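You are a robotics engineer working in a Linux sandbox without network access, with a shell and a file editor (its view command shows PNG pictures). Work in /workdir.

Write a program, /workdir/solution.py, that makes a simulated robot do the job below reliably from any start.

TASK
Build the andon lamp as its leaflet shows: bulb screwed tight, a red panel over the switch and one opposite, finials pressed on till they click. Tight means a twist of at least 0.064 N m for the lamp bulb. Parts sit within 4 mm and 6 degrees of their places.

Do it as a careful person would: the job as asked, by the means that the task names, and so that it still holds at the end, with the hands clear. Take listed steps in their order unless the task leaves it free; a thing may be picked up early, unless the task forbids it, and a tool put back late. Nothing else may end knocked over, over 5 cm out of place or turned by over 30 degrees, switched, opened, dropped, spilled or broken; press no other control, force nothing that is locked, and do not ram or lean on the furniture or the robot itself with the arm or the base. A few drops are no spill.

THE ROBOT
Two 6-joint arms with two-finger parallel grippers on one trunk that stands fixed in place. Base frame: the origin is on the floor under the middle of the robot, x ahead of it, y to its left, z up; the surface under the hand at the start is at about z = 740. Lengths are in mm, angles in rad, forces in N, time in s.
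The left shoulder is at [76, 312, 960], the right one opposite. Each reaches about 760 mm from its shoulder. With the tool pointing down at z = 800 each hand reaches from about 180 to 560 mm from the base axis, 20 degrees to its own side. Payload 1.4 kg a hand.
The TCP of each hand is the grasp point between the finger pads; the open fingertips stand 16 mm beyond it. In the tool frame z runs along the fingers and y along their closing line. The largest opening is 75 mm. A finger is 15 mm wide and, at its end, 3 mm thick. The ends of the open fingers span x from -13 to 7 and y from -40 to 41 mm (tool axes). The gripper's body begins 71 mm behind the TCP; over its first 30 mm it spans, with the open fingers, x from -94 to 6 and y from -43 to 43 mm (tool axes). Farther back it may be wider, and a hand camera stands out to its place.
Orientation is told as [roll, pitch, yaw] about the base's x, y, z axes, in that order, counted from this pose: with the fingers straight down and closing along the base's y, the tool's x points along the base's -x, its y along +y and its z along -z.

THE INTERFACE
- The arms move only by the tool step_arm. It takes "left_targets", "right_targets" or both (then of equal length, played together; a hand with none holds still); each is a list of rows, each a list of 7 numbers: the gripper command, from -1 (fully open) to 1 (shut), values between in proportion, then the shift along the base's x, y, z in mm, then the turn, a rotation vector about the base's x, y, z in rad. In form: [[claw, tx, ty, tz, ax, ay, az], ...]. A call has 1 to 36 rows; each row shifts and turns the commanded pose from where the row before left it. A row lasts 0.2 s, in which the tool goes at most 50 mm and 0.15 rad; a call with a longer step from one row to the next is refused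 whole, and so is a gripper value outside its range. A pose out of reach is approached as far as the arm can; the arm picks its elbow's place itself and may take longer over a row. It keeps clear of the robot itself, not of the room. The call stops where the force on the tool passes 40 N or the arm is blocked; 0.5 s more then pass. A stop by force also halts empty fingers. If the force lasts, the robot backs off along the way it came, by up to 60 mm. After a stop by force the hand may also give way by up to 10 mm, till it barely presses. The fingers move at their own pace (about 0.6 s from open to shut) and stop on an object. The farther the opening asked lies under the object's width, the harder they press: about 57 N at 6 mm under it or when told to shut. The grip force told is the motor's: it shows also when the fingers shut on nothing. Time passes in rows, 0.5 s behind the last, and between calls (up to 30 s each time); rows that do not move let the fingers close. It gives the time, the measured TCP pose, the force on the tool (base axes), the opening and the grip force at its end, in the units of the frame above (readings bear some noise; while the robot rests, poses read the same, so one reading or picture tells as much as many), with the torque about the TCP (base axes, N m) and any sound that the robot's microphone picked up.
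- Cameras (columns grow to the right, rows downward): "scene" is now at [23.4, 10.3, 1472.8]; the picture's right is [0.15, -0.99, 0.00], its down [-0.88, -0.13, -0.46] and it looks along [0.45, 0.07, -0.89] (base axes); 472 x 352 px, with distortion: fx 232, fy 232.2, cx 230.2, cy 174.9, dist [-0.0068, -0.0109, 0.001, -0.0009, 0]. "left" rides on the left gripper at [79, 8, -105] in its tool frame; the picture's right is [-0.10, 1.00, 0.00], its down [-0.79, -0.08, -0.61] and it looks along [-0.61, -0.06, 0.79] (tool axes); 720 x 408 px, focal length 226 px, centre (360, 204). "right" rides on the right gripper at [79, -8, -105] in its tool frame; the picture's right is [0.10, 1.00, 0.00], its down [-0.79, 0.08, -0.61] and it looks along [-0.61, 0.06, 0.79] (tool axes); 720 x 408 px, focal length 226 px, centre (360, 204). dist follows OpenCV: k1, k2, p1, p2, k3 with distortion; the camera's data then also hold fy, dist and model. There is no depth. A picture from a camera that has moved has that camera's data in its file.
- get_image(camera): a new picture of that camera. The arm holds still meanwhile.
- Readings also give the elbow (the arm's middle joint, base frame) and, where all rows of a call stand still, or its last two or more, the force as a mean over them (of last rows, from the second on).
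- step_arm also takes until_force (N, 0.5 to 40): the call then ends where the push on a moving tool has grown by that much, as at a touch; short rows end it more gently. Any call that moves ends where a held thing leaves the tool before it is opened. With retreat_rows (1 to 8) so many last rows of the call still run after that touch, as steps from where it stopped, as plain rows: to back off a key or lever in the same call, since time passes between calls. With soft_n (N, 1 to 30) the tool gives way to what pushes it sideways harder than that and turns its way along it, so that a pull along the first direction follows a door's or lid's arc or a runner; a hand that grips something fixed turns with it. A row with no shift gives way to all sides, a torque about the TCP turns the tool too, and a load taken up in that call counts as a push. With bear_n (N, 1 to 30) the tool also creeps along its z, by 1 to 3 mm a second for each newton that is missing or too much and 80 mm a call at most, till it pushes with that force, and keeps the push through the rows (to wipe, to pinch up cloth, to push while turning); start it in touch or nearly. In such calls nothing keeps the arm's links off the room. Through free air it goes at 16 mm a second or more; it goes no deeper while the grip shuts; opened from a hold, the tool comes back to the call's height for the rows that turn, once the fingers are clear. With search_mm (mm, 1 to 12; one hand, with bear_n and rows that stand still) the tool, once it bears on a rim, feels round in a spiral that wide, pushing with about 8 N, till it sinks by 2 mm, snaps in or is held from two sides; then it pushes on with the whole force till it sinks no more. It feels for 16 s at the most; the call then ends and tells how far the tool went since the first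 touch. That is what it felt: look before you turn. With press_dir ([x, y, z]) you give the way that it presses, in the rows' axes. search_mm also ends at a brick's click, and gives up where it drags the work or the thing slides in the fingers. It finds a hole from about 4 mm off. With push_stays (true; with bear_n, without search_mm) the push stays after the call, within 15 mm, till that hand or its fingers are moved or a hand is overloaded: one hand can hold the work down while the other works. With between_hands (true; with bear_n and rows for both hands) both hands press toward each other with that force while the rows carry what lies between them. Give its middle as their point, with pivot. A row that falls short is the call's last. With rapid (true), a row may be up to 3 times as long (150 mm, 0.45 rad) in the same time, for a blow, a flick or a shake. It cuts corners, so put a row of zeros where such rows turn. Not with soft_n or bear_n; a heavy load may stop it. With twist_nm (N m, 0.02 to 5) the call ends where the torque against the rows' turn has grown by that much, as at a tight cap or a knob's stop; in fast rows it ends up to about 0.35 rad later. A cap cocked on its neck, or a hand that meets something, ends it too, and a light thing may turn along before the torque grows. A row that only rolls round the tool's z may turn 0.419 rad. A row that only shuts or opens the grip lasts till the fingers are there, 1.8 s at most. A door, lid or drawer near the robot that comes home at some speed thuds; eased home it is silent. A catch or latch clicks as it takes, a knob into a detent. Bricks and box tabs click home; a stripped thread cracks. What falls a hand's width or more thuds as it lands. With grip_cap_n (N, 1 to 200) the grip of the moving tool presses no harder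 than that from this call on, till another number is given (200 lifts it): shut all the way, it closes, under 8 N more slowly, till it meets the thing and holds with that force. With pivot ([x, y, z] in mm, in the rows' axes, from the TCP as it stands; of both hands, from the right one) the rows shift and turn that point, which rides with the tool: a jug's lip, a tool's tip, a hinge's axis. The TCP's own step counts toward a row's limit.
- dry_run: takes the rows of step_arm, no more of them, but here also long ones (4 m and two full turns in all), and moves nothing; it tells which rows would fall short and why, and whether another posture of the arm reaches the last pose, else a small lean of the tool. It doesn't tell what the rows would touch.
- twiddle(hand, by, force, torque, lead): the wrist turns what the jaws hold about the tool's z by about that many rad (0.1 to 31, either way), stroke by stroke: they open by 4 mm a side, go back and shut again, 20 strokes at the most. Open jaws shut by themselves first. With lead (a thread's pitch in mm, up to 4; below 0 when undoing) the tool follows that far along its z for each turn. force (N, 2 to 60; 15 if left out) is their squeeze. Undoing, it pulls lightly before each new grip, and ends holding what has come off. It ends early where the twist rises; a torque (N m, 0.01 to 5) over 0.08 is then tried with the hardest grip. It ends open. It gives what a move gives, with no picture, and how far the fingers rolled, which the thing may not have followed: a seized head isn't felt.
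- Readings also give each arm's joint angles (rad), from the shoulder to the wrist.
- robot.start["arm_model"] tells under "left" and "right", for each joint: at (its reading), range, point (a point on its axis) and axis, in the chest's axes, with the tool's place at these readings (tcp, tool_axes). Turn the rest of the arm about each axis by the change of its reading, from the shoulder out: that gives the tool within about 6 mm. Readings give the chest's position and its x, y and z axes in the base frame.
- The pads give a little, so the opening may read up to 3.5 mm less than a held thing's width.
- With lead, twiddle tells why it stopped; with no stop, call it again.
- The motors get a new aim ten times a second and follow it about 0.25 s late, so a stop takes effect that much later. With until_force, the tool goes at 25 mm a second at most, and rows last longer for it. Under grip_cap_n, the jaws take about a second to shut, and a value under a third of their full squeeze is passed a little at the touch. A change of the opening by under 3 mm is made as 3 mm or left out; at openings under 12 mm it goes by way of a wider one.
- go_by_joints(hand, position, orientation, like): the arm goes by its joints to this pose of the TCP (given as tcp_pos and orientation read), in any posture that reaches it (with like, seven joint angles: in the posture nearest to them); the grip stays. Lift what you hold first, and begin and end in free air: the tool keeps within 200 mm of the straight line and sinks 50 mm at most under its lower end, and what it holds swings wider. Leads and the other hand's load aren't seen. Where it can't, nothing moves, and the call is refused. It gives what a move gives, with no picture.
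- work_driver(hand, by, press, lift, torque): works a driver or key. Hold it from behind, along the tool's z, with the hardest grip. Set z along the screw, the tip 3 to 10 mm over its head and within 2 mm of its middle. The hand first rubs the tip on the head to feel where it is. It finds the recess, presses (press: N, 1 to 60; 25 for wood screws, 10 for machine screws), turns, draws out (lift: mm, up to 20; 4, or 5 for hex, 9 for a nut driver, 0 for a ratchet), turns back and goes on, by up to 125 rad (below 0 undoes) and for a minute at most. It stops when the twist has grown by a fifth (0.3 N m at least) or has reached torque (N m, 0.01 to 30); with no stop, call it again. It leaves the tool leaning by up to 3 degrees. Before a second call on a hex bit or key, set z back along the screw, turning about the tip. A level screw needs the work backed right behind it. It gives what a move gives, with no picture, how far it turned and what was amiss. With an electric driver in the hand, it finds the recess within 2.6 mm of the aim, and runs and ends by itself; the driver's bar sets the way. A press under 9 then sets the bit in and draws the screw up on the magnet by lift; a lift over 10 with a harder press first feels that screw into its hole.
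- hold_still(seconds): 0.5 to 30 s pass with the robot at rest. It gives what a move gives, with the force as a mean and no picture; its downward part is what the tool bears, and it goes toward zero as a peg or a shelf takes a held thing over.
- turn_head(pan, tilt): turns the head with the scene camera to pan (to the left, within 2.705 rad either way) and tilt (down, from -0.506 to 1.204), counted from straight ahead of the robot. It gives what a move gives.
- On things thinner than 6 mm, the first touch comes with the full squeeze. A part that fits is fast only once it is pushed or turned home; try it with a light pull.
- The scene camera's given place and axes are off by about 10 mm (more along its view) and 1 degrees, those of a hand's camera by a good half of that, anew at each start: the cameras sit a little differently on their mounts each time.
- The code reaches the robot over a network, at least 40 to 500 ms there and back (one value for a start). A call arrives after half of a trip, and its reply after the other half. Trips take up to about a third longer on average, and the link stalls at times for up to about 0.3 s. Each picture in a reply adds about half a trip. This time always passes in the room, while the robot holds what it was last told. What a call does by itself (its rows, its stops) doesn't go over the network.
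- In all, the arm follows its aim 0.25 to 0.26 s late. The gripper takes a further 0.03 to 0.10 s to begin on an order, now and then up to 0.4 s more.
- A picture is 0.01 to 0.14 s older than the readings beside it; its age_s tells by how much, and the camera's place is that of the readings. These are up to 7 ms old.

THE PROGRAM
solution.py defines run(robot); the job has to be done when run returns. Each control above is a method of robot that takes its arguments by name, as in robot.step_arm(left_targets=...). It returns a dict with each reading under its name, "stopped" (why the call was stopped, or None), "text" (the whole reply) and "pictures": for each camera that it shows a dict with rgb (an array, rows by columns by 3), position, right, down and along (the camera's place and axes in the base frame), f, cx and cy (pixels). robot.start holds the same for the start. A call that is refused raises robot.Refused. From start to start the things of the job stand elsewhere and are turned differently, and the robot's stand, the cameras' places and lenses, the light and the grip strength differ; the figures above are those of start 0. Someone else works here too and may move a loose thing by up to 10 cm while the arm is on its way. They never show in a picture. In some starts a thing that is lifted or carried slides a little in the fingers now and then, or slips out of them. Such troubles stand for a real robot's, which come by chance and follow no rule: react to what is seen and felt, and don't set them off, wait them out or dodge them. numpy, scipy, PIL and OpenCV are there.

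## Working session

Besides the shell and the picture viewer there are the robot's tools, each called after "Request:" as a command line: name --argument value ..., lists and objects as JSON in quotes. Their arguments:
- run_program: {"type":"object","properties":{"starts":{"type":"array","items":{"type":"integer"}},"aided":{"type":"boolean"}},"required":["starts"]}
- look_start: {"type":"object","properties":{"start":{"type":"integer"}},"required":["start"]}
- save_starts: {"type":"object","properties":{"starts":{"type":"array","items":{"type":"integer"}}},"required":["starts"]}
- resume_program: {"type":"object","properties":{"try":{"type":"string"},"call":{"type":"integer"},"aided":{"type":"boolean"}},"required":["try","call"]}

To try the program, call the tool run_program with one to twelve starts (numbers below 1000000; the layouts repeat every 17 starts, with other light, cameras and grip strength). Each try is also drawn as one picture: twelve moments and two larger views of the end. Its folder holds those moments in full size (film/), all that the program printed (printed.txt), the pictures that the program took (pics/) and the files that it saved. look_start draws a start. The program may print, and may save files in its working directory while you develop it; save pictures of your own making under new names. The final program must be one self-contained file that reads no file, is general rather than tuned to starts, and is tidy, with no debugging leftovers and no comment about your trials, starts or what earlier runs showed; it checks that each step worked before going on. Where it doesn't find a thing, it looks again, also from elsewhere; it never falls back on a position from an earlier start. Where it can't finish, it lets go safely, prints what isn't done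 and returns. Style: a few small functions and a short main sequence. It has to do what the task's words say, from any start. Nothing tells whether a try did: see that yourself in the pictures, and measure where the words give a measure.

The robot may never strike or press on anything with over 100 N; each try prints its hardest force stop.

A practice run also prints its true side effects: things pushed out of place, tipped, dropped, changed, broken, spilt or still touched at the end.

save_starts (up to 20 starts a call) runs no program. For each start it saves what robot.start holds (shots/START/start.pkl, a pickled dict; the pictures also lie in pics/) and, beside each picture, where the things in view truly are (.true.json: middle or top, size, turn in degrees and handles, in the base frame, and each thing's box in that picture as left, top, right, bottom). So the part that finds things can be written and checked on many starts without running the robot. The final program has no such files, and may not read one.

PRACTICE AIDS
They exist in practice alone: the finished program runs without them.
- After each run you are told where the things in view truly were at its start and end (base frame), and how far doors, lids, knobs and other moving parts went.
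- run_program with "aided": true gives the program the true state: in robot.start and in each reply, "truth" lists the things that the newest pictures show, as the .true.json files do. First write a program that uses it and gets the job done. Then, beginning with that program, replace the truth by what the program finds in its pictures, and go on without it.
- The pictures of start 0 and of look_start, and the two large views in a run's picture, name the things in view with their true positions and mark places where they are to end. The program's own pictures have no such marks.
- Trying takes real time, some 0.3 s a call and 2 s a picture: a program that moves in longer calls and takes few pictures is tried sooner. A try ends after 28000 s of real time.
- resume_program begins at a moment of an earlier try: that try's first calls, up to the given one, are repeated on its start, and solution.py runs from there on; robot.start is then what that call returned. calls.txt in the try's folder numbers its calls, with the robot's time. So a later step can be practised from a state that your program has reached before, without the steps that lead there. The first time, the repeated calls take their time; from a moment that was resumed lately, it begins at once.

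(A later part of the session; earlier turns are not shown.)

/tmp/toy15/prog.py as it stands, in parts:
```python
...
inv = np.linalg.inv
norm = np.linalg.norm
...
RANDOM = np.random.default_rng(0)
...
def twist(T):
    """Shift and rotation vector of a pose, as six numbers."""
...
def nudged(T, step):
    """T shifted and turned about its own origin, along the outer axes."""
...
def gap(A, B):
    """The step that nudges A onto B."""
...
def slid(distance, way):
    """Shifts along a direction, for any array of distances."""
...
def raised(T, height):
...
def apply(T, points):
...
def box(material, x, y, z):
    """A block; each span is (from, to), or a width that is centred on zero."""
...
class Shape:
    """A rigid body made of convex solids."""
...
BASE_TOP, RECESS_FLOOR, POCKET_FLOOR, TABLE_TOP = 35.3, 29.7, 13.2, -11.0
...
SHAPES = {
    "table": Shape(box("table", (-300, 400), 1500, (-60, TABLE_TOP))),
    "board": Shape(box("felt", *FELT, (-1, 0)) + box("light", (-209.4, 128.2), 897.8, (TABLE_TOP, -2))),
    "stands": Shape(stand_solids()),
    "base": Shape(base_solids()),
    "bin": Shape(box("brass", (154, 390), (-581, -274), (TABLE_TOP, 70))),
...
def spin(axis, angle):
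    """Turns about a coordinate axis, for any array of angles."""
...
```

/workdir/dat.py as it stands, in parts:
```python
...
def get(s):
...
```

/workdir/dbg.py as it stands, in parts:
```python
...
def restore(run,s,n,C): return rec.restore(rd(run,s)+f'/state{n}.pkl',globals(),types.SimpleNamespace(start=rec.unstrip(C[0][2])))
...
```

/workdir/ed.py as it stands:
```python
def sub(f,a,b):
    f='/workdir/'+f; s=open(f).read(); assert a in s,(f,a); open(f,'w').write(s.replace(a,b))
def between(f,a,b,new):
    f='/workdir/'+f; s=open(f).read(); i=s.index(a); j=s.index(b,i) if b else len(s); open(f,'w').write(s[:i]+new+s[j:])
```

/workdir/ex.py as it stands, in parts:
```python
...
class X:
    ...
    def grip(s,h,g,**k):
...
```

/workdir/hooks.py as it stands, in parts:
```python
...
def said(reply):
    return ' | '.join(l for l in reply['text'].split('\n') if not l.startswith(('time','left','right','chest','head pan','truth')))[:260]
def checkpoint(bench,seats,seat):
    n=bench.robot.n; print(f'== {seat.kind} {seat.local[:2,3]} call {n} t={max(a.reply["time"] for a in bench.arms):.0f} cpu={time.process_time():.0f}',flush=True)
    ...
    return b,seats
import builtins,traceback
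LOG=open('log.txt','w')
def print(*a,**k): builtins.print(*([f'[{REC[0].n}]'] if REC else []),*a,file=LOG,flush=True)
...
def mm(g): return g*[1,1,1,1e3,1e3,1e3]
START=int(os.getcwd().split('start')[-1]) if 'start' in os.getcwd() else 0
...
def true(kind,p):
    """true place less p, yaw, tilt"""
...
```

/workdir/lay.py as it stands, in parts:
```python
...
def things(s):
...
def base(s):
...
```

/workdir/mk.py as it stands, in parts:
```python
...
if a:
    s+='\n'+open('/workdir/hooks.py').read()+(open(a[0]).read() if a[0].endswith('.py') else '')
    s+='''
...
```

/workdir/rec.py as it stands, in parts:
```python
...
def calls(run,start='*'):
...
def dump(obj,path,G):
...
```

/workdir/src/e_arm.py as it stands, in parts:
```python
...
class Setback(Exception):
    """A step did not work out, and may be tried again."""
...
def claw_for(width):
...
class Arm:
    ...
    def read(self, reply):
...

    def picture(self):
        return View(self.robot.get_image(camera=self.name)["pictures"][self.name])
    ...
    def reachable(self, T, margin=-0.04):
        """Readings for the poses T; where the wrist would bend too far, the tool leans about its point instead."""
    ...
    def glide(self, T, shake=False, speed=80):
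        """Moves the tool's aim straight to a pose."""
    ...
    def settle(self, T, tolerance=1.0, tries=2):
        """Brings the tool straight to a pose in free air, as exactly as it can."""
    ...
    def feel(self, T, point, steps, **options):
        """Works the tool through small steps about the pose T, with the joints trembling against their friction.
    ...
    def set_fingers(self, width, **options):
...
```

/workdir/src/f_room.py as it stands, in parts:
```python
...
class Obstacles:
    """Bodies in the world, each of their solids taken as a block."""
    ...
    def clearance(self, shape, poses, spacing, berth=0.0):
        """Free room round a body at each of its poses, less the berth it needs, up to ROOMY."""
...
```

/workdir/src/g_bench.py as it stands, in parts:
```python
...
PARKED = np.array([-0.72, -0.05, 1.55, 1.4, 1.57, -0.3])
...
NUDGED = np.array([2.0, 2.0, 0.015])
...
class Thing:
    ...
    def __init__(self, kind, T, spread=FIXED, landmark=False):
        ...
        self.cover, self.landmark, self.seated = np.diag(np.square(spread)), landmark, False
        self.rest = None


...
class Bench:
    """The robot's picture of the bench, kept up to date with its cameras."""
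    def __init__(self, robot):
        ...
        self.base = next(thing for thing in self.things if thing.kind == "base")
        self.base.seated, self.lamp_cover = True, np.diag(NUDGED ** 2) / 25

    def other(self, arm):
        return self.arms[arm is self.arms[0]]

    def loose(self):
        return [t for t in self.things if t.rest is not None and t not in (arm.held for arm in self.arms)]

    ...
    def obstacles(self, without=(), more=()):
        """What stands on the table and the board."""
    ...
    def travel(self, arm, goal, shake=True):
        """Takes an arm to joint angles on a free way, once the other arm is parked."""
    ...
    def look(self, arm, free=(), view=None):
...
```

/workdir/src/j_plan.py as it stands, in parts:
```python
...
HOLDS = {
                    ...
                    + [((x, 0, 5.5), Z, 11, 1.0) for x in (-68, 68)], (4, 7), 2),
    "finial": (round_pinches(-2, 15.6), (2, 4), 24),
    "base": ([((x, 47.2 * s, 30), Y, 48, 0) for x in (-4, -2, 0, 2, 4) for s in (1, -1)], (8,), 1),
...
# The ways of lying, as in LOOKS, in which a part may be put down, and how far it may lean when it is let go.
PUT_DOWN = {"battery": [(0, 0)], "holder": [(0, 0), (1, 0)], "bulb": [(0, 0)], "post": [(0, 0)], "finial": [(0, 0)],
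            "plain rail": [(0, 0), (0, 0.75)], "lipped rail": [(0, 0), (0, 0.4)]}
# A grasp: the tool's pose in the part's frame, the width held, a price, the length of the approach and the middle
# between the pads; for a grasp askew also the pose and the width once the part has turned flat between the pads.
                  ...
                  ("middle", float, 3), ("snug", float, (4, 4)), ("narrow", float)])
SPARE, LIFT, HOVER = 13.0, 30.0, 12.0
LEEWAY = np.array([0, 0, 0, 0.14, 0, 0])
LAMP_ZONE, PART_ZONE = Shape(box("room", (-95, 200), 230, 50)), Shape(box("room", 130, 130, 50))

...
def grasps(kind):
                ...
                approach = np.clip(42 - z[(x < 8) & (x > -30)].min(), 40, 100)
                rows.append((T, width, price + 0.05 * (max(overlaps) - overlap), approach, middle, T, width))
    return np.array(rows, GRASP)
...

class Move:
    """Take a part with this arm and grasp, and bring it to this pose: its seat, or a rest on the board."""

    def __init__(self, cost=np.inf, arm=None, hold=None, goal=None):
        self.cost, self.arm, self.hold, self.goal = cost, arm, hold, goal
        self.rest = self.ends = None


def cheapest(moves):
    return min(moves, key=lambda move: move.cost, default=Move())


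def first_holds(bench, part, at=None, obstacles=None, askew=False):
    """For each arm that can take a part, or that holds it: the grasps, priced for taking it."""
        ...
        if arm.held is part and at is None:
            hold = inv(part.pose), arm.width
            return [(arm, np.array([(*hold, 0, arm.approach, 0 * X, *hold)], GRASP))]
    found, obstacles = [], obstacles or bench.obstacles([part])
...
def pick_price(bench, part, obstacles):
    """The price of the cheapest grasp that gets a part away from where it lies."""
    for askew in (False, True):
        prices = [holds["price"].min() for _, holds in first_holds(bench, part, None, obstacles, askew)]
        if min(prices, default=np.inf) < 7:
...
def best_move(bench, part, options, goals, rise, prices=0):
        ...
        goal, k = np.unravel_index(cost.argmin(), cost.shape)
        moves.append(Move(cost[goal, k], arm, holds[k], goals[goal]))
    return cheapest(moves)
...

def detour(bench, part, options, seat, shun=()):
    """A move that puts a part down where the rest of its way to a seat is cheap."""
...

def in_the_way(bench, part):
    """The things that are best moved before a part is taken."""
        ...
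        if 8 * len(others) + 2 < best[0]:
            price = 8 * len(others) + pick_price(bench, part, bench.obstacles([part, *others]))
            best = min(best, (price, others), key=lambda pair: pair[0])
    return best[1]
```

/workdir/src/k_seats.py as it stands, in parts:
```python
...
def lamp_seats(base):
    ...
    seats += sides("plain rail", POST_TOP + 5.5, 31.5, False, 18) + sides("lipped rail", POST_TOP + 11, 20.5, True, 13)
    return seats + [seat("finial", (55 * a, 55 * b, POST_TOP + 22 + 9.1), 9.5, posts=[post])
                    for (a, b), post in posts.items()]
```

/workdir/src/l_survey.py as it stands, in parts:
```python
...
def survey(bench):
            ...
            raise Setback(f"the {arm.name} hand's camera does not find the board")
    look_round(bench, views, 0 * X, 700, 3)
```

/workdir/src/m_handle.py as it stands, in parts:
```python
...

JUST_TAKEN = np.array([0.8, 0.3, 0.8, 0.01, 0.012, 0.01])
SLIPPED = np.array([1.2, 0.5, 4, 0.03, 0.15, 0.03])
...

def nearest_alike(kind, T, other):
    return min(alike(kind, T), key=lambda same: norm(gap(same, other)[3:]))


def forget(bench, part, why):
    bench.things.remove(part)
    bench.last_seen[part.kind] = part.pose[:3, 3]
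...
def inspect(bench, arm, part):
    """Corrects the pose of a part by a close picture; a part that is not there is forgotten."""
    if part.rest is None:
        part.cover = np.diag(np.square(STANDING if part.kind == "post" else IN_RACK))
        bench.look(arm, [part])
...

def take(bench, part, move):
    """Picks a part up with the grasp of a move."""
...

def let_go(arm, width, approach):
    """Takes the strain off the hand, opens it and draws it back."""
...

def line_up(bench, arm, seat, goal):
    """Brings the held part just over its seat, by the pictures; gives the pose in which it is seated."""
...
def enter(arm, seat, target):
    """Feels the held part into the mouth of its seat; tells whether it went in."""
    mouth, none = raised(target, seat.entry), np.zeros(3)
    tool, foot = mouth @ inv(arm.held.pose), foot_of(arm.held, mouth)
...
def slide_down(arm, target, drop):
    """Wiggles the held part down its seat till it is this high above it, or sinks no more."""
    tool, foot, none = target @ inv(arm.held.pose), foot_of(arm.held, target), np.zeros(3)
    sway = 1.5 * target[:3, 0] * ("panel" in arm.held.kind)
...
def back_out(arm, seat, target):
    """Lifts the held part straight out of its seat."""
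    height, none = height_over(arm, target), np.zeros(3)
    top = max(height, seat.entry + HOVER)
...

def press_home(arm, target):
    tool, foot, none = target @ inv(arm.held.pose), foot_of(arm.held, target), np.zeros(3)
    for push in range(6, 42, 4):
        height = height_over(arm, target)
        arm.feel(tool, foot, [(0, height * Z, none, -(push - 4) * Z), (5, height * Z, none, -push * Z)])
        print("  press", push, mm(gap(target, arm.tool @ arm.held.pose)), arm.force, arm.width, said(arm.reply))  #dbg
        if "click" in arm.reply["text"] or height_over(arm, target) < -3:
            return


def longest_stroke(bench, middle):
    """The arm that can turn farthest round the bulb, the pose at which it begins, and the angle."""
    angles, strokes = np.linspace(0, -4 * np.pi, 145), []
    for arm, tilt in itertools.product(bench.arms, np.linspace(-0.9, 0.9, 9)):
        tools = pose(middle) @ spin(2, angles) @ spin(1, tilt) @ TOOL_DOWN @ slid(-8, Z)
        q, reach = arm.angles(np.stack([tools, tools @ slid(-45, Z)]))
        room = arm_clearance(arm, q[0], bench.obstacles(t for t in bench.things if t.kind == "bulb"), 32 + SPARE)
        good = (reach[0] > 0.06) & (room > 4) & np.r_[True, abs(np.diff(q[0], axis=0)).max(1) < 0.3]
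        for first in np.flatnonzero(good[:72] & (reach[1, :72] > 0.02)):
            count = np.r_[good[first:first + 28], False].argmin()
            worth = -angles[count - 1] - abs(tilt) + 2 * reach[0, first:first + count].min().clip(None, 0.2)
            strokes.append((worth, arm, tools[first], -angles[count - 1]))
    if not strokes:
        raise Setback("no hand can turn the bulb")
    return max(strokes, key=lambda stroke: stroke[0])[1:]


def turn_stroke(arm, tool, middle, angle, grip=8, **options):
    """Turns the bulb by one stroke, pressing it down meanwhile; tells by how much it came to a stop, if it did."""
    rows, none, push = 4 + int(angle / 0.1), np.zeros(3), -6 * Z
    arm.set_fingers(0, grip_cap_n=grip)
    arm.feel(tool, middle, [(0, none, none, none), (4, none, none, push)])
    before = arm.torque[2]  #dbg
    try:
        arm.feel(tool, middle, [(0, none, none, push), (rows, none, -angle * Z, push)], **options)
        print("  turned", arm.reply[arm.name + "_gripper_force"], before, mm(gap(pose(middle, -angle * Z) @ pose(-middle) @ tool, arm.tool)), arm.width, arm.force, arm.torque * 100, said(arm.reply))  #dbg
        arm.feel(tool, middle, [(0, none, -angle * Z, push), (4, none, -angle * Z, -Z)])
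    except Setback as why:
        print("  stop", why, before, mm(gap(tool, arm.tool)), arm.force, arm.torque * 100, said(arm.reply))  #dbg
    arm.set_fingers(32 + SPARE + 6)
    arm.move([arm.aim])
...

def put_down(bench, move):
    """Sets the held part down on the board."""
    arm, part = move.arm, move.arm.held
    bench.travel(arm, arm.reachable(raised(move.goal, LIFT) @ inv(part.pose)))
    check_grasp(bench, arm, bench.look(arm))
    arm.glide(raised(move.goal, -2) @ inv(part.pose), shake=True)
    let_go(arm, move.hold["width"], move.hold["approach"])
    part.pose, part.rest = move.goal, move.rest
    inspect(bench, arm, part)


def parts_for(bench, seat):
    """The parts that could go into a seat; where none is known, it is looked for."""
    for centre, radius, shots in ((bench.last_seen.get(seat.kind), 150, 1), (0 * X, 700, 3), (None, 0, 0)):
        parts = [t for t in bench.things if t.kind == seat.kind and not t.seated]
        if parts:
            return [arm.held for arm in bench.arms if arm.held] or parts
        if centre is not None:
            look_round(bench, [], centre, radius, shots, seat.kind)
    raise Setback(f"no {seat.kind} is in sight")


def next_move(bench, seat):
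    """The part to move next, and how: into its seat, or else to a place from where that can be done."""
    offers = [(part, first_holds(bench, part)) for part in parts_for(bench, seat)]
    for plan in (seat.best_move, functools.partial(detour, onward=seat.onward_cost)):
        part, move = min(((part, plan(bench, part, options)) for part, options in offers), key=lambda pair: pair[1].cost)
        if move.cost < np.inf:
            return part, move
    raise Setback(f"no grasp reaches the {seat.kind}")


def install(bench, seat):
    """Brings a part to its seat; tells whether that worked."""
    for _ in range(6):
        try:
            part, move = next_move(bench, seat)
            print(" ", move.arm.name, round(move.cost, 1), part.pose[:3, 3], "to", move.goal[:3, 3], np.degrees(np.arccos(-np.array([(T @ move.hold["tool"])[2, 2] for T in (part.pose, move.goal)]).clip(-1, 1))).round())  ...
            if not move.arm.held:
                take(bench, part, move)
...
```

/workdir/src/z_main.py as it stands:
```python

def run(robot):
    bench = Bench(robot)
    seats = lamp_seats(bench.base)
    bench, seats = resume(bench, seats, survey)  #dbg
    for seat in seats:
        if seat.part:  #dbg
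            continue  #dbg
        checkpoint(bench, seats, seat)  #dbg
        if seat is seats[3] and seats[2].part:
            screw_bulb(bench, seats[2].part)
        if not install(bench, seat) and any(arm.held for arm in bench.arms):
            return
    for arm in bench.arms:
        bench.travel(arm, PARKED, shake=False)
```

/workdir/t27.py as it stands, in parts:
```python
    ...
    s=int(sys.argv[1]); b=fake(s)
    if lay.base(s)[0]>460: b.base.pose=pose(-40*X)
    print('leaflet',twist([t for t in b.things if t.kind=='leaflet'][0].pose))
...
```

View /workdir/runs/019_start11/film.png

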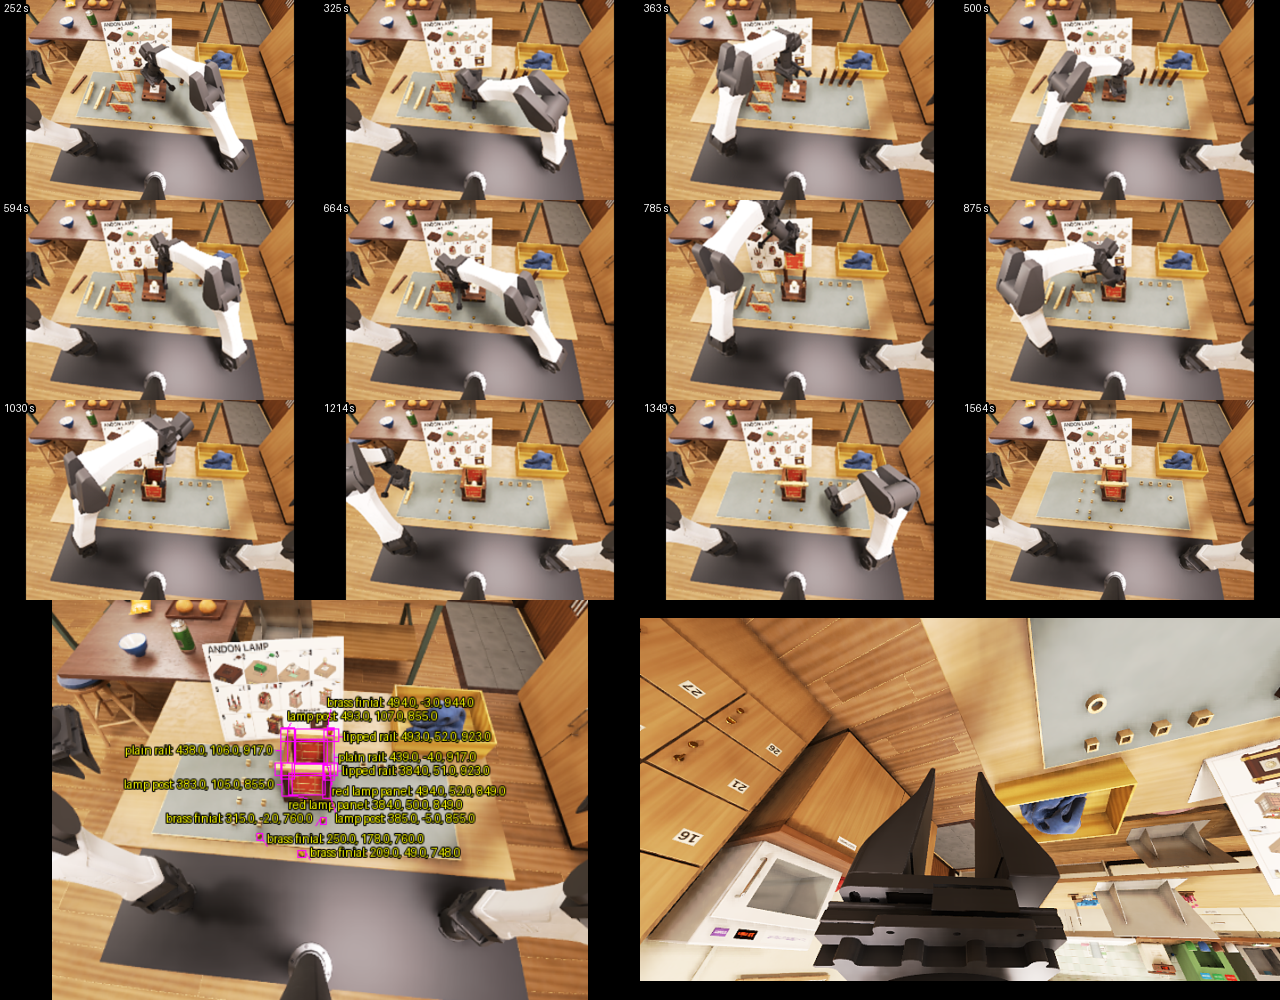

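```bash
cd /workdir && cat > /tmp/e2.py <<'EOF'
from ed import *
import re
J='src/j_plan.py'
sub(J,'''    "finial": (round_pinches(-2, 15.6), (2, 4), 24),''','''    "finial": (round_pinches(-2, 15.6) + [((0, 0, 0), Z, 18.7, 2)], (2, 4), 24),''')
sub(J,'''"finial": [(0, 0)],
''','''"finial": [(0, 0), (1, 0)],
''')
between(J,'# A grasp: the tool','SPARE, LIFT','''# A grasp: the tool's pose in the part's frame, the width held, a price, the length of the approach, the middle
# between the pads, and the width once a part that was taken askew has turned flat between them.
GRASP = np.dtype([("tool", float, (4, 4)), ("width", float), ("price", float), ("approach", float),
                  ("middle", float, 3), ("narrow", float)])
''')
sub(J,'approach, middle, T, width))','approach, middle, width))')
sub(J,'''Shape(box("room", (-95, 200), 230, 50))''','''Shape(box("room", 600, 230, 50))''')
sub(J,'''            hold = inv(part.pose), arm.width
            return [(arm, np.array([(*hold, 0, arm.approach, 0 * X, *hold)], GRASP))]''','''            return [(arm, np.array([(inv(part.pose), arm.width, 0, arm.approach, 0 * X, arm.width)], GRASP))]''')
between(J,'class Move:','def first_holds','''class Move:
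    """Take a part with this arm and grasp, and bring it to this pose: its seat, or a rest on the board."""

    def __init__(self, cost=np.inf, part=None, arm=None, hold=None, goal=None):
        self.cost, self.part, self.arm, self.hold, self.goal = cost, part, arm, hold, goal
        self.rest = self.ends = None


def cheapest(moves):
    return min(moves, key=lambda move: move.cost, default=Move())


''')
sub(J,'Move(cost[goal, k], arm,','Move(cost[goal, k], part, arm,')
sub(J,'''    for askew in (False, True):
''','''    for askew in (False, True)[:1 + (part.kind in COMPACT)]:
''')
sub(J,'''# A grasp: the tool''','''COMPACT = ("battery", "holder", "bulb", "finial")
# A grasp: the tool''')
between(J,'def detour','def in_the_way','''def detour(bench, part, options, shun):
    """A move that puts a part down where the rest of its way to a seat is cheap."""
    moves, seat = [], bench.next_seat(part.kind)
    for _, (rest, lean) in itertools.product(range(10), PUT_DOWN.get(part.kind, ()) if options else ()):
        spots = free_spots(bench, part, rest, lean, 4, shun)
        if len(spots):
            move = best_move(bench, part, options, np.concatenate([alike(part.kind, T) for T in spots]), LIFT, lean)
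            if move.cost < np.inf:
                move.rest, move.ends = rest, level(part.kind, rest, move.goal)
                move.cost += min(seat.best_move(bench, part, first_holds(bench, part, move.ends)).cost, 40)
                moves.append(move)
            if sum(move.cost < 25 for move in moves) > 4 or len(moves) > 9:
                break
    return cheapest(moves)


def way_aside(bench, part, shun=()):
    """The cheapest detour, with a grasp askew if the square ones are dear."""
    move = detour(bench, part, first_holds(bench, part), shun)
    if move.cost > 13 and part.kind in COMPACT and not bench.held():
        return cheapest([move, detour(bench, part, first_holds(bench, part, askew=True), shun)])
    return move


''')
sub(J,'''            price = 8 * len(others) + pick_price(bench, part, bench.obstacles([part, *others]))
''','''            price = 8 * len(others) + pick_price(bench, part, bench.obstacles([part, *others]))
''')
G='src/g_bench.py'
sub(G,'''    def loose(self):
''','''    def held(self):
        return self.arms[0].held or self.arms[1].held

    def next_seat(self, kind):
        return next(seat for seat in self.seats if seat.kind == kind and not seat.part)

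    def loose(self):
''')
sub(G,'''np.diag(NUDGED ** 2) / 25
''','''np.diag(NUDGED ** 2) / 25
        self.seats = lamp_seats(self.base)
''')
sub(G,'''        self.rest = None
''','''        self.rest, self.balks = None, 0
''')
sub('src/k_seats.py','POST_TOP + 22 + 9.1), 9.5','POST_TOP + 23 + 9.1), 8.5')

M='src/m_handle.py'
s=open('/workdir/'+M).read()
def cut(a,b): return s[s.index(a):s.index(b)]
head=s[:s.index('def nearest_alike')]
m=head+'''def nearest_alike(kind, T, other):
    poses = T @ spin(2, np.arange(0, 2 * np.pi, 0.02)) if kind in ROUND else alike(kind, T)
    return poses[(poses[:, :3, :3] * other[:3, :3]).sum((1, 2)).argmax()]


'''+cut('def forget','def take').replace('''    if part.rest is None:
''','''    if part is bench.base:
        bench.look(arm)
        return
    if part.rest is None:
''')+'''def grip(bench, move):
    """Comes to a thing along the fingers, and shuts them on it; gives the pose that the tool was to have."""
    arm, hold, part, planned = move.arm, move.hold, move.part, move.part.pose
    arm.claw = claw_for(hold["width"] + SPARE)
    back = slid(-hold["approach"], Z)
    bench.travel(arm, arm.reachable(part.pose @ hold["tool"] @ back))
    inspect(bench, arm, part)
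    change = gap(planned, part.pose)
    if norm(change[:3]) > 8 or norm(change[3:]) > 0.2:
        raise Setback(f"the {part.kind} lies otherwise than it seemed")
    tool = part.pose @ hold["tool"]
    if norm(gap(arm.tool, tool @ back)[:3]) > 2:
        arm.settle(tool @ back, tries=1)
    try:
        arm.settle(tool, tries=1)
        print("  at grasp", mm(gap(tool, arm.tool)), arm.force, true(part.kind, part.pose[:3, 3]))  #dbg
        if 1.5 < norm(gap(tool, arm.tool)[:3]) < 6:
            arm.settle(tool, tries=1)
        if norm(gap(tool, arm.tool)[:3]) > 6:
            raise Setback(f"the fingers do not get round the {part.kind}")
        arm.set_fingers(0, grip_cap_n=15 if part.kind == "bulb" else 200)
        print("  shut", arm.width, hold["width"], arm.reply[arm.name + "_gripper_force"], mm(gap(tool, arm.tool)), arm.force)  #dbg
        if not max(hold["narrow"] - 3.8, 1.2) < arm.width < hold["width"] + 2.5:
            raise Setback(f"the fingers missed the {part.kind}")
    except Setback:
        let_go(arm, hold["width"], hold["approach"])
        raise
    return tool


def take(bench, move):
    """Picks a part up with the grasp of a move."""
    arm, part, tool = move.arm, move.part, grip(bench, move)
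    offset = (inv(arm.tool) @ tool)[:3, 3] * [1, 0, 1]
    arm.way_back = Move(0, part, arm, move.hold, part.pose)
    part.pose, part.landmark, part.balks = pose(offset) @ inv(move.hold["tool"]), False, 0
    arm.held, arm.taken, arm.approach, arm.grip = part, part.pose, move.hold["approach"], arm.width
    part.balks += 9 * (move.hold["width"] > move.hold["narrow"])
    arm.glide(raised(arm.tool, LIFT + 8))


'''+cut('def let_go','def line_up')+'''def put_down(bench, move):
    """Sets the held part down on the board."""
    arm, part = move.arm, move.part
    bench.travel(arm, arm.reachable(raised(move.goal, LIFT) @ inv(part.pose)))
    check_grasp(bench, arm, bench.look(arm))
    arm.glide(raised(move.goal, -2) @ inv(part.pose), shake=True)
    let_go(arm, move.hold["width"], move.hold["approach"])
    if move.rest is not None:
        part.pose, part.rest, part.balks = move.ends, move.rest, 0
        inspect(bench, arm, part)


def slide_base(bench, goal):
    """Pinches the wall of the battery pocket, and slides the bare base over the board."""
    move = best_move(bench, bench.base, first_holds(bench, bench.base), goal[None], 0)
    if move.cost == np.inf:
        raise Setback("no grasp reaches the base")
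    arm, _ = move.arm, grip(bench, move)
    tool, middle, aim, moved = arm.tool, bench.base.pose[:3, 3], STILL, np.eye(4)
    try:
        for _ in range(4):
            left = (goal[:3, 3] - apply(moved, middle)) * [1, 1, 0]
            if norm(left) > 3:
                arm.feel(tool, tool[:3, 3], [(0, aim, STILL, -Z), (4 + int(norm(left) / 3), aim + left, STILL, -Z),
                                             (4, aim + left, STILL, -Z)])
                aim, step = aim + left, gap(tool, arm.tool) * [1, 1, 0, 0, 0, 1]
                moved = nudged(tool, step) @ inv(tool)
                print("  slid", mm(gap(tool, arm.tool)), arm.force, arm.width)  #dbg
    finally:
        bench.move_lamp(moved)
        bench.lamp_cover = bench.lamp_cover + np.diag(NUDGED ** 2) * 6
        let_go(arm, move.hold["width"], move.hold["approach"])
    bench.look(arm)
    print("  base", mm(twist(moved))[[0, 1, 5]], mm(twist(bench.base.pose))[[0, 1, 5]])  #dbg


# ---------------------------------------------------------------- putting parts in

'''+cut('def line_up','def press_home')+'''def press_home(arm, target):
    """Presses the held finial down its pin, ever harder, till it snaps on."""
    tool, foot = target @ inv(arm.held.pose), foot_of(arm.held, target)
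    for push in (2, 4, *range(8, 40, 3)):
        height = height_over(arm, target)
        if "snap" in arm.heard or "click" in arm.heard:
            return
        if push > 4 and height > 4.5:
            break
        arm.feel(tool, foot, [(0, height * Z, STILL, -max(push - 3, 0) * Z), (5, height * Z, STILL, -push * Z)])
        print("  press", push, mm(gap(target, arm.tool @ arm.held.pose)), arm.force, arm.width, said(arm.reply))  #dbg
    raise Setback("the finial does not snap on")


def put_in(bench, seat, move):
    """Sets the held part into its seat."""
    arm, part = move.arm, move.part
    drop = (move.goal - seat.pose)[2, 3]
    part.balks += 1
    target = line_up(bench, arm, seat, move.goal)
    bench.lamp_cover, arm.heard = bench.lamp_cover + np.diag(NUDGED ** 2), ""
    try:
        entered = enter(arm, seat, target)
        if seat.kind == "finial":
            press_home(arm, target)
        elif entered:
            slide_down(arm, target, drop)
        if height_over(arm, target) > min(drop + 8 * (drop > 0 or seat.kind == "bulb") + 2.5, seat.entry - 3):
            raise Setback(f"the {part.kind} does not go in")
    except Setback:
        if not arm.lost_hold():
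            back_out(arm, seat, target)
        raise
    let_go(arm, move.hold["width"], move.hold["approach"])
    check_seat(bench, arm, seat, part)


# ---------------------------------------------------------------- screwing the bulb in

BULB_WIDTH, BULB_SQUEEZE, BULB_TWIST, PITCH = 32, 12, 0.1, 2.7


'''+cut('def longest_stroke','def turn_stroke').replace('32 + SPARE','BULB_WIDTH + SPARE')+'''def turn_stroke(arm, tool, middle, angle):
    """Turns the bulb by one stroke, pressing it down meanwhile; tells how far, and whether the twist stopped it."""
    rows, push, tight = 4 + int(angle / 0.1), -6 * Z, False
    arm.set_fingers(0, grip_cap_n=BULB_SQUEEZE)
    try:
        if abs(arm.width - BULB_WIDTH) > 4:
            raise Setback("the fingers missed the bulb")
        arm.feel(tool, middle, [(0, STILL, STILL, STILL), (4, STILL, STILL, push)])
        arm.feel(tool, middle, [(0, STILL, STILL, push), (rows, STILL, -angle * Z, push)], twist_nm=BULB_TWIST)
        arm.feel(tool, middle, [(0, STILL, -angle * Z, push), (4, STILL, -angle * Z, -Z)])
    except Setback:
        tight = "torque grew" in (arm.reply["stopped"] or "")
        if not tight:
            raise
    finally:
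        print("  stroke", tight, mm(gap(tool, arm.tool)), arm.width, arm.force, arm.torque * 100, said(arm.reply)[:60])  #dbg
        arm.set_fingers(BULB_WIDTH + SPARE + 6)
    arm.move([arm.aim])
    turned = (1 - gap(tool, arm.tool)[5]) % (2 * np.pi) - 1
    arm.feel(tool, middle, [(0, STILL, -turned * Z, STILL), (5 + int(turned / 0.13), STILL, STILL, STILL),
                            (5, STILL, STILL, STILL)])
    return turned, tight


def screw_bulb(bench):
    """Screws the bulb in, stroke by stroke, till the twist has stopped two strokes running."""
    bulb = next(thing for thing in bench.things if thing.kind == "bulb")
    arm, tool, angle = longest_stroke(bench, apply(bulb.pose, 7 * Z))
    print("  strokes", arm.name, angle, tool[2, 2])  #dbg
    tool, stops = pose(-bulb.pose[:3, 3]) @ tool, 0
    arm.claw = claw_for(BULB_WIDTH + SPARE)
    bench.travel(arm, arm.reachable(pose(bulb.pose[:3, 3]) @ tool @ slid(-45, Z)))
    bench.look(arm)
    arm.glide(pose(bulb.pose[:3, 3]) @ tool, shake=True)
    try:
        for _ in range(int(30 / angle) + 3):
            turned, tight = turn_stroke(arm, pose(bulb.pose[:3, 3]) @ tool, apply(bulb.pose, 7 * Z), angle)
            sunk = min(turned * PITCH / (2 * np.pi), bulb.pose[2, 3] - RECESS_FLOOR - 41)
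            bulb.pose, stops = raised(bulb.pose, -sunk), (stops + 1) * tight
            bench.lamp_cover = bench.lamp_cover + np.diag(NUDGED ** 2)
            bench.look(arm)
            print("  bulb", round(turned, 2), bulb.pose[2, 3].round(1), mm(twist(bench.base.pose))[[0, 1, 5]], true("bulb", 0 * Z), true("holder", 0 * Z))  #dbg
            if stops > 1 and turned < 0.5:
                return True
    finally:
        arm.glide(pose(bulb.pose[:3, 3]) @ tool @ slid(-45, Z))
    raise Setback("the bulb does not get tight")
'''
m=m.replace('JUST_TAKEN = np','STILL = np.zeros(3)\nJUST_TAKEN = np',1)
m=m.replace(', none = raised(target, seat.entry), np.zeros(3)',' = raised(target, seat.entry)').replace('tool, foot, none = target @ inv(arm.held.pose), foot_of(arm.held, target), np.zeros(3)','tool, foot = target @ inv(arm.held.pose), foot_of(arm.held, target)').replace('height, none = height_over(arm, target), np.zeros(3)','height = height_over(arm, target)')
m=re.sub(r'\bnone\b','STILL',m)
open('/workdir/'+M,'w').write(m)
sub('src/e_arm.py','''    def picture(self):''','''    def lost_hold(self):
        return self.held is not None and self.width < max(self.grip - 9, min(self.grip / 2, 9))

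    def picture(self):''')
open('/workdir/src/p_job.py','w').write('''

# ---------------------------------------------------------------- the steps of the job

FINISHED_LAMP = Shape(box("dark", 150, 150, (0, 200)))
EASY_REACH, MOST_DRAWN, HARD_TO_TAKE = 450, 40, 10


class DeadEnd(Exception):
    """A step keeps failing."""


def carry(bench, move, seat=None):
    """Carries a move out."""
    if move.cost == np.inf:
        raise Setback("no grasp reaches the part")
    print("  move", move.part.kind, move.arm.name, round(move.cost, 1), move.part.pose[:3, 3], "to", move.goal[:3, 3], move.rest, np.degrees(np.arccos(-np.array([(T @ move.hold["tool"])[2, 2] for T in (move.part.pose, move.goal)]).clip(-1, 1))).round(), move.hold["width"].round())  #dbg
    if not move.arm.held:
        take(bench, move)
    if move.rest is None:
        put_in(bench, seat, move)
    else:
        put_down(bench, move)


def parts_for(bench, seat):
    """The parts that could go into a seat; where none is known, it is looked for."""
    for centre, radius, shots in ((bench.last_seen.get(seat.kind), 150, 1), (0 * X, 700, 3), (None, 0, 0)):
        parts = [t for t in bench.things if t.kind == seat.kind and not t.seated]
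        if parts:
            return parts
        if centre is not None:
            look_round(bench, [], centre, radius, shots, seat.kind)
    raise Setback(f"no {seat.kind} is in sight")


def way_to_free(bench, part, move):
    """The move, or if that is dear, one that clears the way to the part."""
    others = in_the_way(bench, part) if move.cost > 20 and not bench.held() else ()
    return cheapest(way_aside(bench, other, [part]) for other in others) if others else move


def next_move(bench, seat):
    """The best move towards filling a seat: into the seat, to a handier place, or out of the way."""
    held = bench.held()
    if held and held.kind != seat.kind:
        return way_aside(bench, held)
    parts = [held] if held else parts_for(bench, seat)
    move = cheapest(seat.best_move(bench, part, first_holds(bench, part)) for part in parts)
    move.cost += 3 * held.balks if held else 0
    if move.cost > 9:
        move = cheapest([move] + [way_aside(bench, part) for part in parts])
    return way_to_free(bench, move.part or parts[RANDOM.integers(len(parts))], move)


def fill(bench, seat):
    """One step towards filling a seat; tells whether it is filled."""
    carry(bench, next_move(bench, seat), seat)
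    return seat.part is not None


def shut_in(bench, part, home):
    """Whether the lamp, as it will be when a part's turn comes, keeps the hands from that part."""
    order = [seat.kind for seat in bench.seats]
    gone = [t for t in bench.things if t.kind in order[:order.index(part.kind)]] + [part, bench.base]
    lamp = SHAPES["base"] if order.index(part.kind) < 3 else FINISHED_LAMP
    return (norm((part.pose - home)[:2, 3]) < 260
            and pick_price(bench, part, bench.obstacles(gone, [(lamp, home)])) > HARD_TO_TAKE
            > pick_price(bench, part, bench.obstacles(t for t in bench.things if t.kind in HOLDS)))


def make_room(bench):
    """One step towards a base within easy reach, with no part left where the lamp would shut it in."""
    if bench.held():
        return carry(bench, way_aside(bench, bench.held()))
    drawn = np.clip(inv(bench.arms[0].stand)[0, 3] - EASY_REACH, 0, MOST_DRAWN)
    goal = home = pose(-drawn * (drawn > 15) * X)
    trapped = [part for part in bench.loose() if shut_in(bench, part, home)]
    for part in trapped:
        bare = bench.obstacles([part, bench.base], [(SHAPES["base"], home)])
        if part.pose[0, 3] > 60 and abs(part.pose[1, 3]) < 130 and pick_price(bench, part, bare) > HARD_TO_TAKE / 2:
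            goal = pose(-45 * X) @ home
    if norm((goal - bench.base.pose)[:2, 3]) > 6:
        track = Obstacles([(SHAPES["base"], goal), (SHAPES["base"], bench.base.pose)])
        for part in bench.loose():
            if track.clearance(part.shape, part.pose[None], 5)[0] < 12:
                return carry(bench, way_aside(bench, part))
        return slide_base(bench, goal)
    if trapped:
        return carry(bench, way_to_free(bench, trapped[0], way_aside(bench, trapped[0])))
    return True


def recover(bench):
    """Notes what the hands have lost."""
    for arm in bench.arms:
        if arm.lost_hold():
            bench.things.remove(arm.held)
            bench.last_seen[arm.held.kind], arm.held = (arm.tool @ arm.held.pose)[:3, 3], None


def persist(step, bench, *details, tries=16):
    """Repeats a step, through all setbacks, till it tells that it is done."""
    trouble = "it takes too many moves"
    for _ in range(tries):
        try:
            if step(bench, *details):
                return
        except (Setback, bench.robot.Refused) as setback:
            print("  setback:", setback)  #dbg
            trouble = setback
            recover(bench)
    raise DeadEnd(trouble)


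def stand_clear(bench):
    """Puts back what a hand still holds, and parks the arms."""
    for arm in sorted(bench.arms, key=lambda arm: arm.held is None):
        if arm.held:
            put_down(bench, arm.way_back)
        bench.travel(arm, PARKED, shake=False)
    return True
''')
open('/workdir/src/z_main.py','w').write('''

def run(robot):
    bench = Bench(robot)
    bench = resume(bench)  #dbg
    try:
        if not bench.loose():  #dbg
          persist(survey, bench, tries=3)
        if not bench.seats[0].part:  #dbg
          checkpoint(bench, "room")  #dbg
          persist(make_room, bench)
        for seat in bench.seats:
            if seat.part:  #dbg
                continue  #dbg
            checkpoint(bench, f"{seat.kind} {seat.local[:2, 3]}")  #dbg
            persist(fill, bench, seat)
            if seat.kind == "bulb":
                persist(screw_bulb, bench, tries=3)
    except DeadEnd as trouble:
        print(f"Giving up: {trouble}.  Not done:", ", ".join(seat.kind for seat in bench.seats if not seat.part))
    persist(stand_clear, bench, tries=4)
    report(bench)  #dbg
''')
sub('src/l_survey.py','''    look_round(bench, views, 0 * X, 700, 3)
''','''    look_round(bench, views, 0 * X, 700, 3)
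    return True
''')
between('hooks.py','def checkpoint','import builtins','''def checkpoint(bench,what):
    n=bench.robot.n; print(f'== {what} call {n} t={max(a.reply["time"] for a in bench.arms):.0f} cpu={time.process_time():.0f}',flush=True)
    rec.dump((bench,bench.seats),f'state{n}.pkl',globals())
def report(bench):
    print('== end',f't={max(a.reply["time"] for a in bench.arms):.0f} cpu={time.process_time():.0f}',sum(bool(s.part) for s in bench.seats))
    builtins.print('filled',sum(bool(s.part) for s in bench.seats),'of 19')
def resume(bench):
    import glob
    now=bench.robot.start['time']
    if now<1: return bench
    C=[]
    for f in glob.glob(f'/workdir/runs/*_start{START}/state*.pkl'):
        d,n=f[:-4].split('/state')
        if os.path.exists(d+'/calls.txt') and d!=os.getcwd():
            t=[float(l.split()[1]) for l in open(d+'/calls.txt') if l.split()[0]==n]
            if t: C.append((round(abs(t[0]-now),0),-int(d.split('/')[-1][:3]),f,int(n)))
    _,_,f,n=min(C); bench.robot.n=n; print('resumed',f,min(C)[0])
    b,old=rec.restore(f,globals(),bench.robot); b.seats=lamp_seats(b.base)
    for k,v in bench.__dict__.items(): b.__dict__.setdefault(k,v)
    for a,new in zip(b.arms,bench.arms):
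        for k,v in new.__dict__.items(): a.__dict__.setdefault(k,v)
    for t in b.things:
        for k,v in bench.base.__dict__.items(): t.__dict__.setdefault(k,v)
    for s,o in zip(b.seats,old): s.part=o.part
    return b
''')
EOF
PYTHONPATH=. python /tmp/e2.py && cat > t26.py <<'EOF'
"""planner-only run of the whole job, with the real flow"""
import builtins,t16
from t16 import *
G=fake.__globals__['Bench'].__init__.__globals__
def tl(T,h): return round(np.degrees(np.arccos(-(T@h['tool'])[2,2].clip(-1,1))))
def carry(b,m,seat=None):
    global o
    if m.cost==np.inf: o+=' --'; raise Setback('none')
    p=m.part; sk=m.hold['width']>m.hold['narrow']
    if m.cost>7 or m.rest is not None: o+=f" {p.kind[:3]}{'>%d'%m.rest if m.rest is not None else ':'}{m.arm.name[0]}{m.cost:.0f}({tl(p.pose,m.hold)},{tl(m.goal,m.hold)}{' sk'*sk})"
    if m.rest is not None: p.pose=m.ends; p.rest=m.rest
    else: p.pose=seat.pose; p.seated=True; p.rest=None; seat.part=p
def slide_base(b,goal):
    global o
    m=best_move(b,b.base,first_holds(b,b.base),goal[None],0); o+=f' base{goal[0,3]:.0f}:{m.cost:.0f}'; b.base.pose=goal
G.update(carry=carry,slide_base=slide_base,print=lambda *a:0)
for s in map(int,sys.argv[1:]):
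    b=fake(s); b.robot.Refused=KeyError; o=''; t0=time.time()
    try: persist(make_room,b,tries=9)
    except DeadEnd: o+=' ROOM!'
    o+=' |'
    for seat in b.seats:
        if any(t.kind==seat.kind and not t.seated for t in b.things):
            try: persist(fill,b,seat,tries=4)
            except DeadEnd: o+=f' {seat.kind.upper()}!'; b.things.remove([t for t in b.things if t.kind==seat.kind and not t.seated][0])
    print(s,lay.base(s)[:2],'%.0fs'%(time.time()-t0),o,flush=True)
EOF
export OMP_NUM_THREADS=1; (timeout 550 python t26.py 1 5 6 13 0 3 4 7 > /tmp/a.txt 2>&1 &  timeout 550 python t26.py 2 12 14 16 8 9 10 11 15 > /tmp/b.txt 2>&1; wait); cat /tmp/a.txt /tmp/b.txt
```

```text
1 [490.   0.] 38s  base-85:1 -- -- -- -- -- -- -- -- ROOM! | -- -- -- -- BATTERY!
Traceback (most recent call last):
  File "/workdir/t26.py", line 24, in <module>
    try: persist(fill,b,seat,tries=4)
         ~~~~~~~^^^^^^^^^^^^^^^^^^^^^
  File "/workdir/src/p_job.py", line 107, in persist
    if step(bench, *details):
       ~~~~^^^^^^^^^^^^^^^^^
  File "/workdir/src/p_job.py", line 58, in fill
    carry(bench, next_move(bench, seat), seat)
    ~~~~~^^^^^^^^^^^^^^^^^^^^^^^^^^^^^^^^^^^^^
  File "/workdir/t26.py", line 10, in carry
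    if m.cost>7 or m.rest is not None: o+=f" {p.kind[:3]}{'>%d'%m.rest if m.rest is not None else ':'}{m.arm.name[0]}{m.cost:.0f}({tl(p.pose,m.hold)},{tl(m.goal,m.hold)}{' sk'*sk})"
                                                                                                                                                                          ~~~~~^~~
TypeError: can't multiply sequence by non-int of type 'numpy.bool'
Traceback (most recent call last):
  File "/workdir/t26.py", line 19, in <module>
    try: persist(make_room,b,tries=9)
         ~~~~~~~^^^^^^^^^^^^^^^^^^^^^
  File "/workdir/src/p_job.py", line 107, in persist
    if step(bench, *details):
       ~~~~^^^^^^^^^^^^^^^^^
  File "/workdir/src/p_job.py", line 87, in make_room
    return carry(bench, way_aside(bench, part))
  File "/workdir/t26.py", line 10, in carry
    if m.cost>7 or m.rest is not None: o+=f" {p.kind[:3]}{'>%d'%m.rest if m.rest is not None else ':'}{m.arm.name[0]}{m.cost:.0f}({tl(p.pose,m.hold)},{tl(m.goal,m.hold)}{' sk'*sk})"
                                                                                                                                                                          ~~~~~^~~
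TypeError: can't multiply sequence by non-int of type 'numpy.bool'
```

```bash
cd /workdir && sed -i "s/' sk'\*sk/' sk'*int(sk)/" t26.py && sed -i 's/b.base.pose=pose(-40\*X)/b.base.pose=pose(-float(os.environ.get("D",40))*X)/' t27.py; export OMP_NUM_THREADS=1; D=85 python t27.py 1 bat;  (timeout 520 python t26.py 5 6 13 0 3 4 7 > /tmp/a.txt 2>&1 &  timeout 520 python t26.py 2 12 14 16 8 9 10 11 15 > /tmp/b.txt 2>&1; wait); cat /tmp/a.txt /tmp/b.txt | cut -c1-250
```

```text
leaflet [219.02  68.6  -11.     0.     0.     0.07]
battery [138.    41.     4.     0.52   0.52   1.52] 11.599115139294623
left 46.0 tilt 37 [0.15 0.23 0.28 0.14 0.13] [ 0.  9. 16.  9. 16.] above 12.7 [('base', 0)]
left 17.0 tilt 52 [0.11 0.09 0.07 0.11 0.11] [-3.  7. 16. -3.  3.] above -1.5 [('cream panel', -3), ('red panel', -3)]
left 17.0 tilt 52 [0.31 0.37 0.42 0.32 0.32] [-5. -3. -3. -5. -5.] above -2.4 [('red panel', -3), ('cream panel', -5)]
right 17.0 tilt 54 [0.38 0.46 0.52 0.38 0.39] [16. 16. 16. 16. 16.] above -1.9 []
right 17.0 tilt 52 [0.29 0.37 0.44 0.3  0.3 ] [ 3. -4. 16.  3.  6.] above -1.5 [('red panel', -4)]
right 17.0 tilt 52 [0.15 0.14 0.13 0.15 0.15] [-5. -3. -3. -5. -5.] above -2.4 [('red panel', -3), ('cream panel', -5)]
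left 52.0 tilt 37 [0.22 0.29 0.34 0.21 0.2 ] [-0.  9. 15.  8. 15.] above 12.7 [('base', 0)]
left 58.0 tilt 45 [0.39 0.45 0.5  0.39 0.38] [-4. -5. -5. -4. -4.] above 1.4 [('red panel', -5), ('cream panel', -1)]
right 60.0 tilt 45 [0.16 0.26 0.33 0.15 0.15] [ 3.  3.  4. 12. 16.] above 1.4 [('base', 3)]
right 58.0 tilt 45 [0.18 0.27 0.35 0.17 0.16] [-5. -9.  4. -0.  8.] above 1.4 [('base', -9)]
5 [440. -50.] 54s  | pos>0r7(60,30) pos>0r7(60,30) bul>0r11(15,3 sk) fin>1r9(40,5)
6 [440.  50.] 34s  base-45:1 -- -- -- -- -- -- -- -- ROOM! | bul>0r5(40,40) lip>0l6(0,67) -- -- -- -- FINIAL!
13 [440.  50.] 50s  | bat>0r8(0,0) pos>0r7(60,30) pos>0r7(60,30) bul>0r12(4,2 sk)
0 [440.  50.] 21s  | bul>0r5(40,40)
3 [490.  50.] 32s  fin>0l3(0,0) base-40:1 | bat:r8(15,15)
4 [440. 150.] 38s  fin>0l3(20,20) | red:r8(68,68) lip>0l6(22,69)
7 [490. -50.] 18s  base-40:1 | hol>0r9(30,30)
2 [490.  50.] 57s  fin>0l3(0,0) base-85:1 bat>0l12(38,38) base-40:1 | bat:r8(15,15) pos>0r7(60,30) hol>0r11(37,37) bul>0r4(3,30)
12 [490.   0.] 55s  bat>0r9(0,0) fin>0r5(0,0) base-85:1 -- -- -- -- -- -- ROOM! | bul>0r4(0,0) lip>0l6(0,67) -- -- -- -- FINIAL!
14 [440.   0.] 23s  | bat>0l12(30,30 sk) bul>0r9(10,10 sk)
16 [490. 150.] 18s  base-40:1 | red:l9(45,45)
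8 [490. 150.] 35s  fin>0l4(20,20) base-40:1 | bul>0r10(10,10 sk) red:l9(45,45) lip>0l6(8,67)
9 [490. 100.] 21s  base-40:1 | bul>0r9(20,20 sk) pla>0l5(0,47) fin:l8(50,50)
10 [490. 150.] 16s  base-40:1 | red:l9(45,45)
11 [440.  50.] 22s  | bul>0r6(30,30)
15 [440. 100.] 21s  |
```

```bash
cd /workdir && python - <<'EOF'
from ed import *
sub('src/j_plan.py','"battery": [(0, 0)]','"battery": [(0, 0), (0, 0.7)]')
sub('src/p_job.py','pose(-45 * X) @ home','pose(-60 * X) @ home')
sub('t27.py','if lay.base(s)[0]>460: b.base','b.base')
EOF
export OMP_NUM_THREADS=1; D=60 python t27.py 6 fin x;  D=100 python t27.py 12 fin x; python t26.py 1
```

```text
leaflet [216.03  38.05 -11.     0.     0.    -0.01]
finial [142.   -66.    -3.     1.11   1.55  -0.86] inf
left 16.0 tilt 32 [0.25 0.3  0.34 0.25 0.24] [ 5. 16. 16. 11. 11.] above -4.4 []
left 16.0 tilt 43 [0.27 0.32 0.36 0.27 0.27] [6. 8. 8. 6. 7.] above -4.7 []
left 16.0 tilt 37 [0.4  0.45 0.49 0.4  0.39] [16. 16. 16. 16. 16.] above -5.0 []
right 16.0 tilt 32 [0.14 0.13 0.11 0.14 0.14] [16. 16. 16. 16. 16.] above -4.4 []
right 16.0 tilt 32 [0.06 0.12 0.16 0.06 0.05] [ 3.  7. 11.  3.  3.] above -4.5 [('post', 3)]
right 16.0 tilt 43 [0.16 0.15 0.14 0.16 0.16] [8. 8. 8. 8. 8.] above -4.7 []
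left 20.0 tilt 38 [0.23 0.28 0.32 0.22 0.22] [ 2.  7. 16.  9. 16.] above -3.1 [('base', 2)]
left 20.0 tilt 38 [0.22 0.28 0.32 0.22 0.21] [ 1.  6. 16.  8. 16.] above -4.0 [('base', 1)]
right 21.0 tilt 26 [0.04 0.07 0.09 0.04 0.02] [14. 16. 16. 14. 14.] above 2.1 []
right 21.0 tilt 36 [0.12 0.15 0.17 0.12 0.12] [ 5.  5. 12.  9. 16.] above 0.1 []
leaflet [198.48  79.57 -11.     0.     0.    -0.01]
finial [-128.     77.      9.1     0.      0.      1.66] inf
left 16.0 tilt 0 [0.14 0.14 0.14 0.14 0.14] [-4. -4. -2. -4. -2.] above 5.1 [('base', -3), ('red panel', -3), ('cream panel', -4)]
left 16.0 tilt 0 [0.14 0.14 0.14 0.14 0.14] [-4. -4. -2. -4. -2.] above 3.1 [('base', -4), ('red panel', -3), ('cream panel', -4)]
left 16.0 tilt 40 [0.81 0.76 0.71 0.81 0.81] [-5. -5. -5. -5. -5.] above 1.9 [('stands', 3), ('base', -4), ('red panel', -4)]
right 16.0 tilt 0 [0.13 0.11 0.07 0.12 0.09] [-4. -4. -2. -4. -2.] above 5.1 [('base', -3), ('red panel', -4), ('cream panel', -4)]
right 16.0 tilt 0 [0.14 0.11 0.07 0.12 0.1 ] [-4. -4. -2. -4. -2.] above 3.1 [('base', -4), ('red panel', -4), ('cream panel', -4)]
right 16.0 tilt 0 [0.19 0.17 0.14 0.17 0.15] [-4. -4. -2. -4. -2.] above 5.1 [('base', -2), ('red panel', -4), ('cream panel', 1)]
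left 16.0 tilt 10 [-0.03 -0.02 -0.01 -0.03 -0.03] [-3. -3. -2. -3. -2.] above 4.0 [('base', -1), ('red panel', -3), ('cream panel', 1)]
left 16.0 tilt 10 [-0.03 -0.02 -0.01 -0.03 -0.03] [-3. -3. -2. -3. -2.] above 2.0 [('base', -1), ('red panel', -3), ('cream panel', 1)]
right 16.0 tilt 0 [0.18 0.16 0.13 0.17 0.15] [-3. -2. -2. -3. -2.] above 3.1 [('base', -1), ('red panel', -3), ('cream panel', 0)]
right 16.0 tilt 0 [0.18 0.16 0.13 0.16 0.14] [-3. -2. -2. -3. -2.] above 5.1 [('base', -1), ('red panel', -3), ('cream panel', 0)]
finial [139.   27.   -1.9   0.    0.    1.4] inf
left 16.0 tilt 40 [0.26 0.33 0.38 0.26 0.25] [-0. -3.  4.  4. 14.] above 1.9 [('base', -3)]
left 16.0 tilt 40 [0.17 0.24 0.29 0.17 0.16] [-0. -3.  4.  5. 14.] above 1.9 [('base', -3)]
left 16.0 tilt 40 [0.16 0.23 0.29 0.16 0.15] [-2. -4.  2.  5. 14.] above 0.4 [('base', -4)]
right 16.0 tilt 40 [0.08 0.19 0.27 0.07 0.06] [-2. -2.  2.  6. 15.] above 0.4 [('base', -2)]
right 16.0 tilt 40 [0.1  0.2  0.27 0.09 0.08] [-0. -3.  4.  6. 15.] above 1.9 [('base', -3)]
right 16.0 tilt 40 [0.11 0.21 0.28 0.1  0.09] [ 8.  8.  8. 16. 16.] above -9.1 []
left 16.0 tilt 40 [0.28 0.35 0.4  0.28 0.27] [-2. -2.  0.  2.  2.] above 0.4 [('base', -2), ('red panel', 0)]
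left 16.0 tilt 40 [0.28 0.34 0.4  0.28 0.27] [-2. -2.  2.  4.  4.] above 0.4 [('base', -2), ('red panel', 2)]
right 16.0 tilt 40 [0.1  0.21 0.28 0.1  0.09] [ 4.  3.  4. 13. 16.] above 0.4 [('base', 3)]
right 16.0 tilt 40 [0.1  0.21 0.28 0.1  0.09] [ 6.  6.  6. 16. 16.] above 0.4 []
1 [490.   0.] 24s  base-100:1 bat>0l11(37,35) base-40:1 |
```

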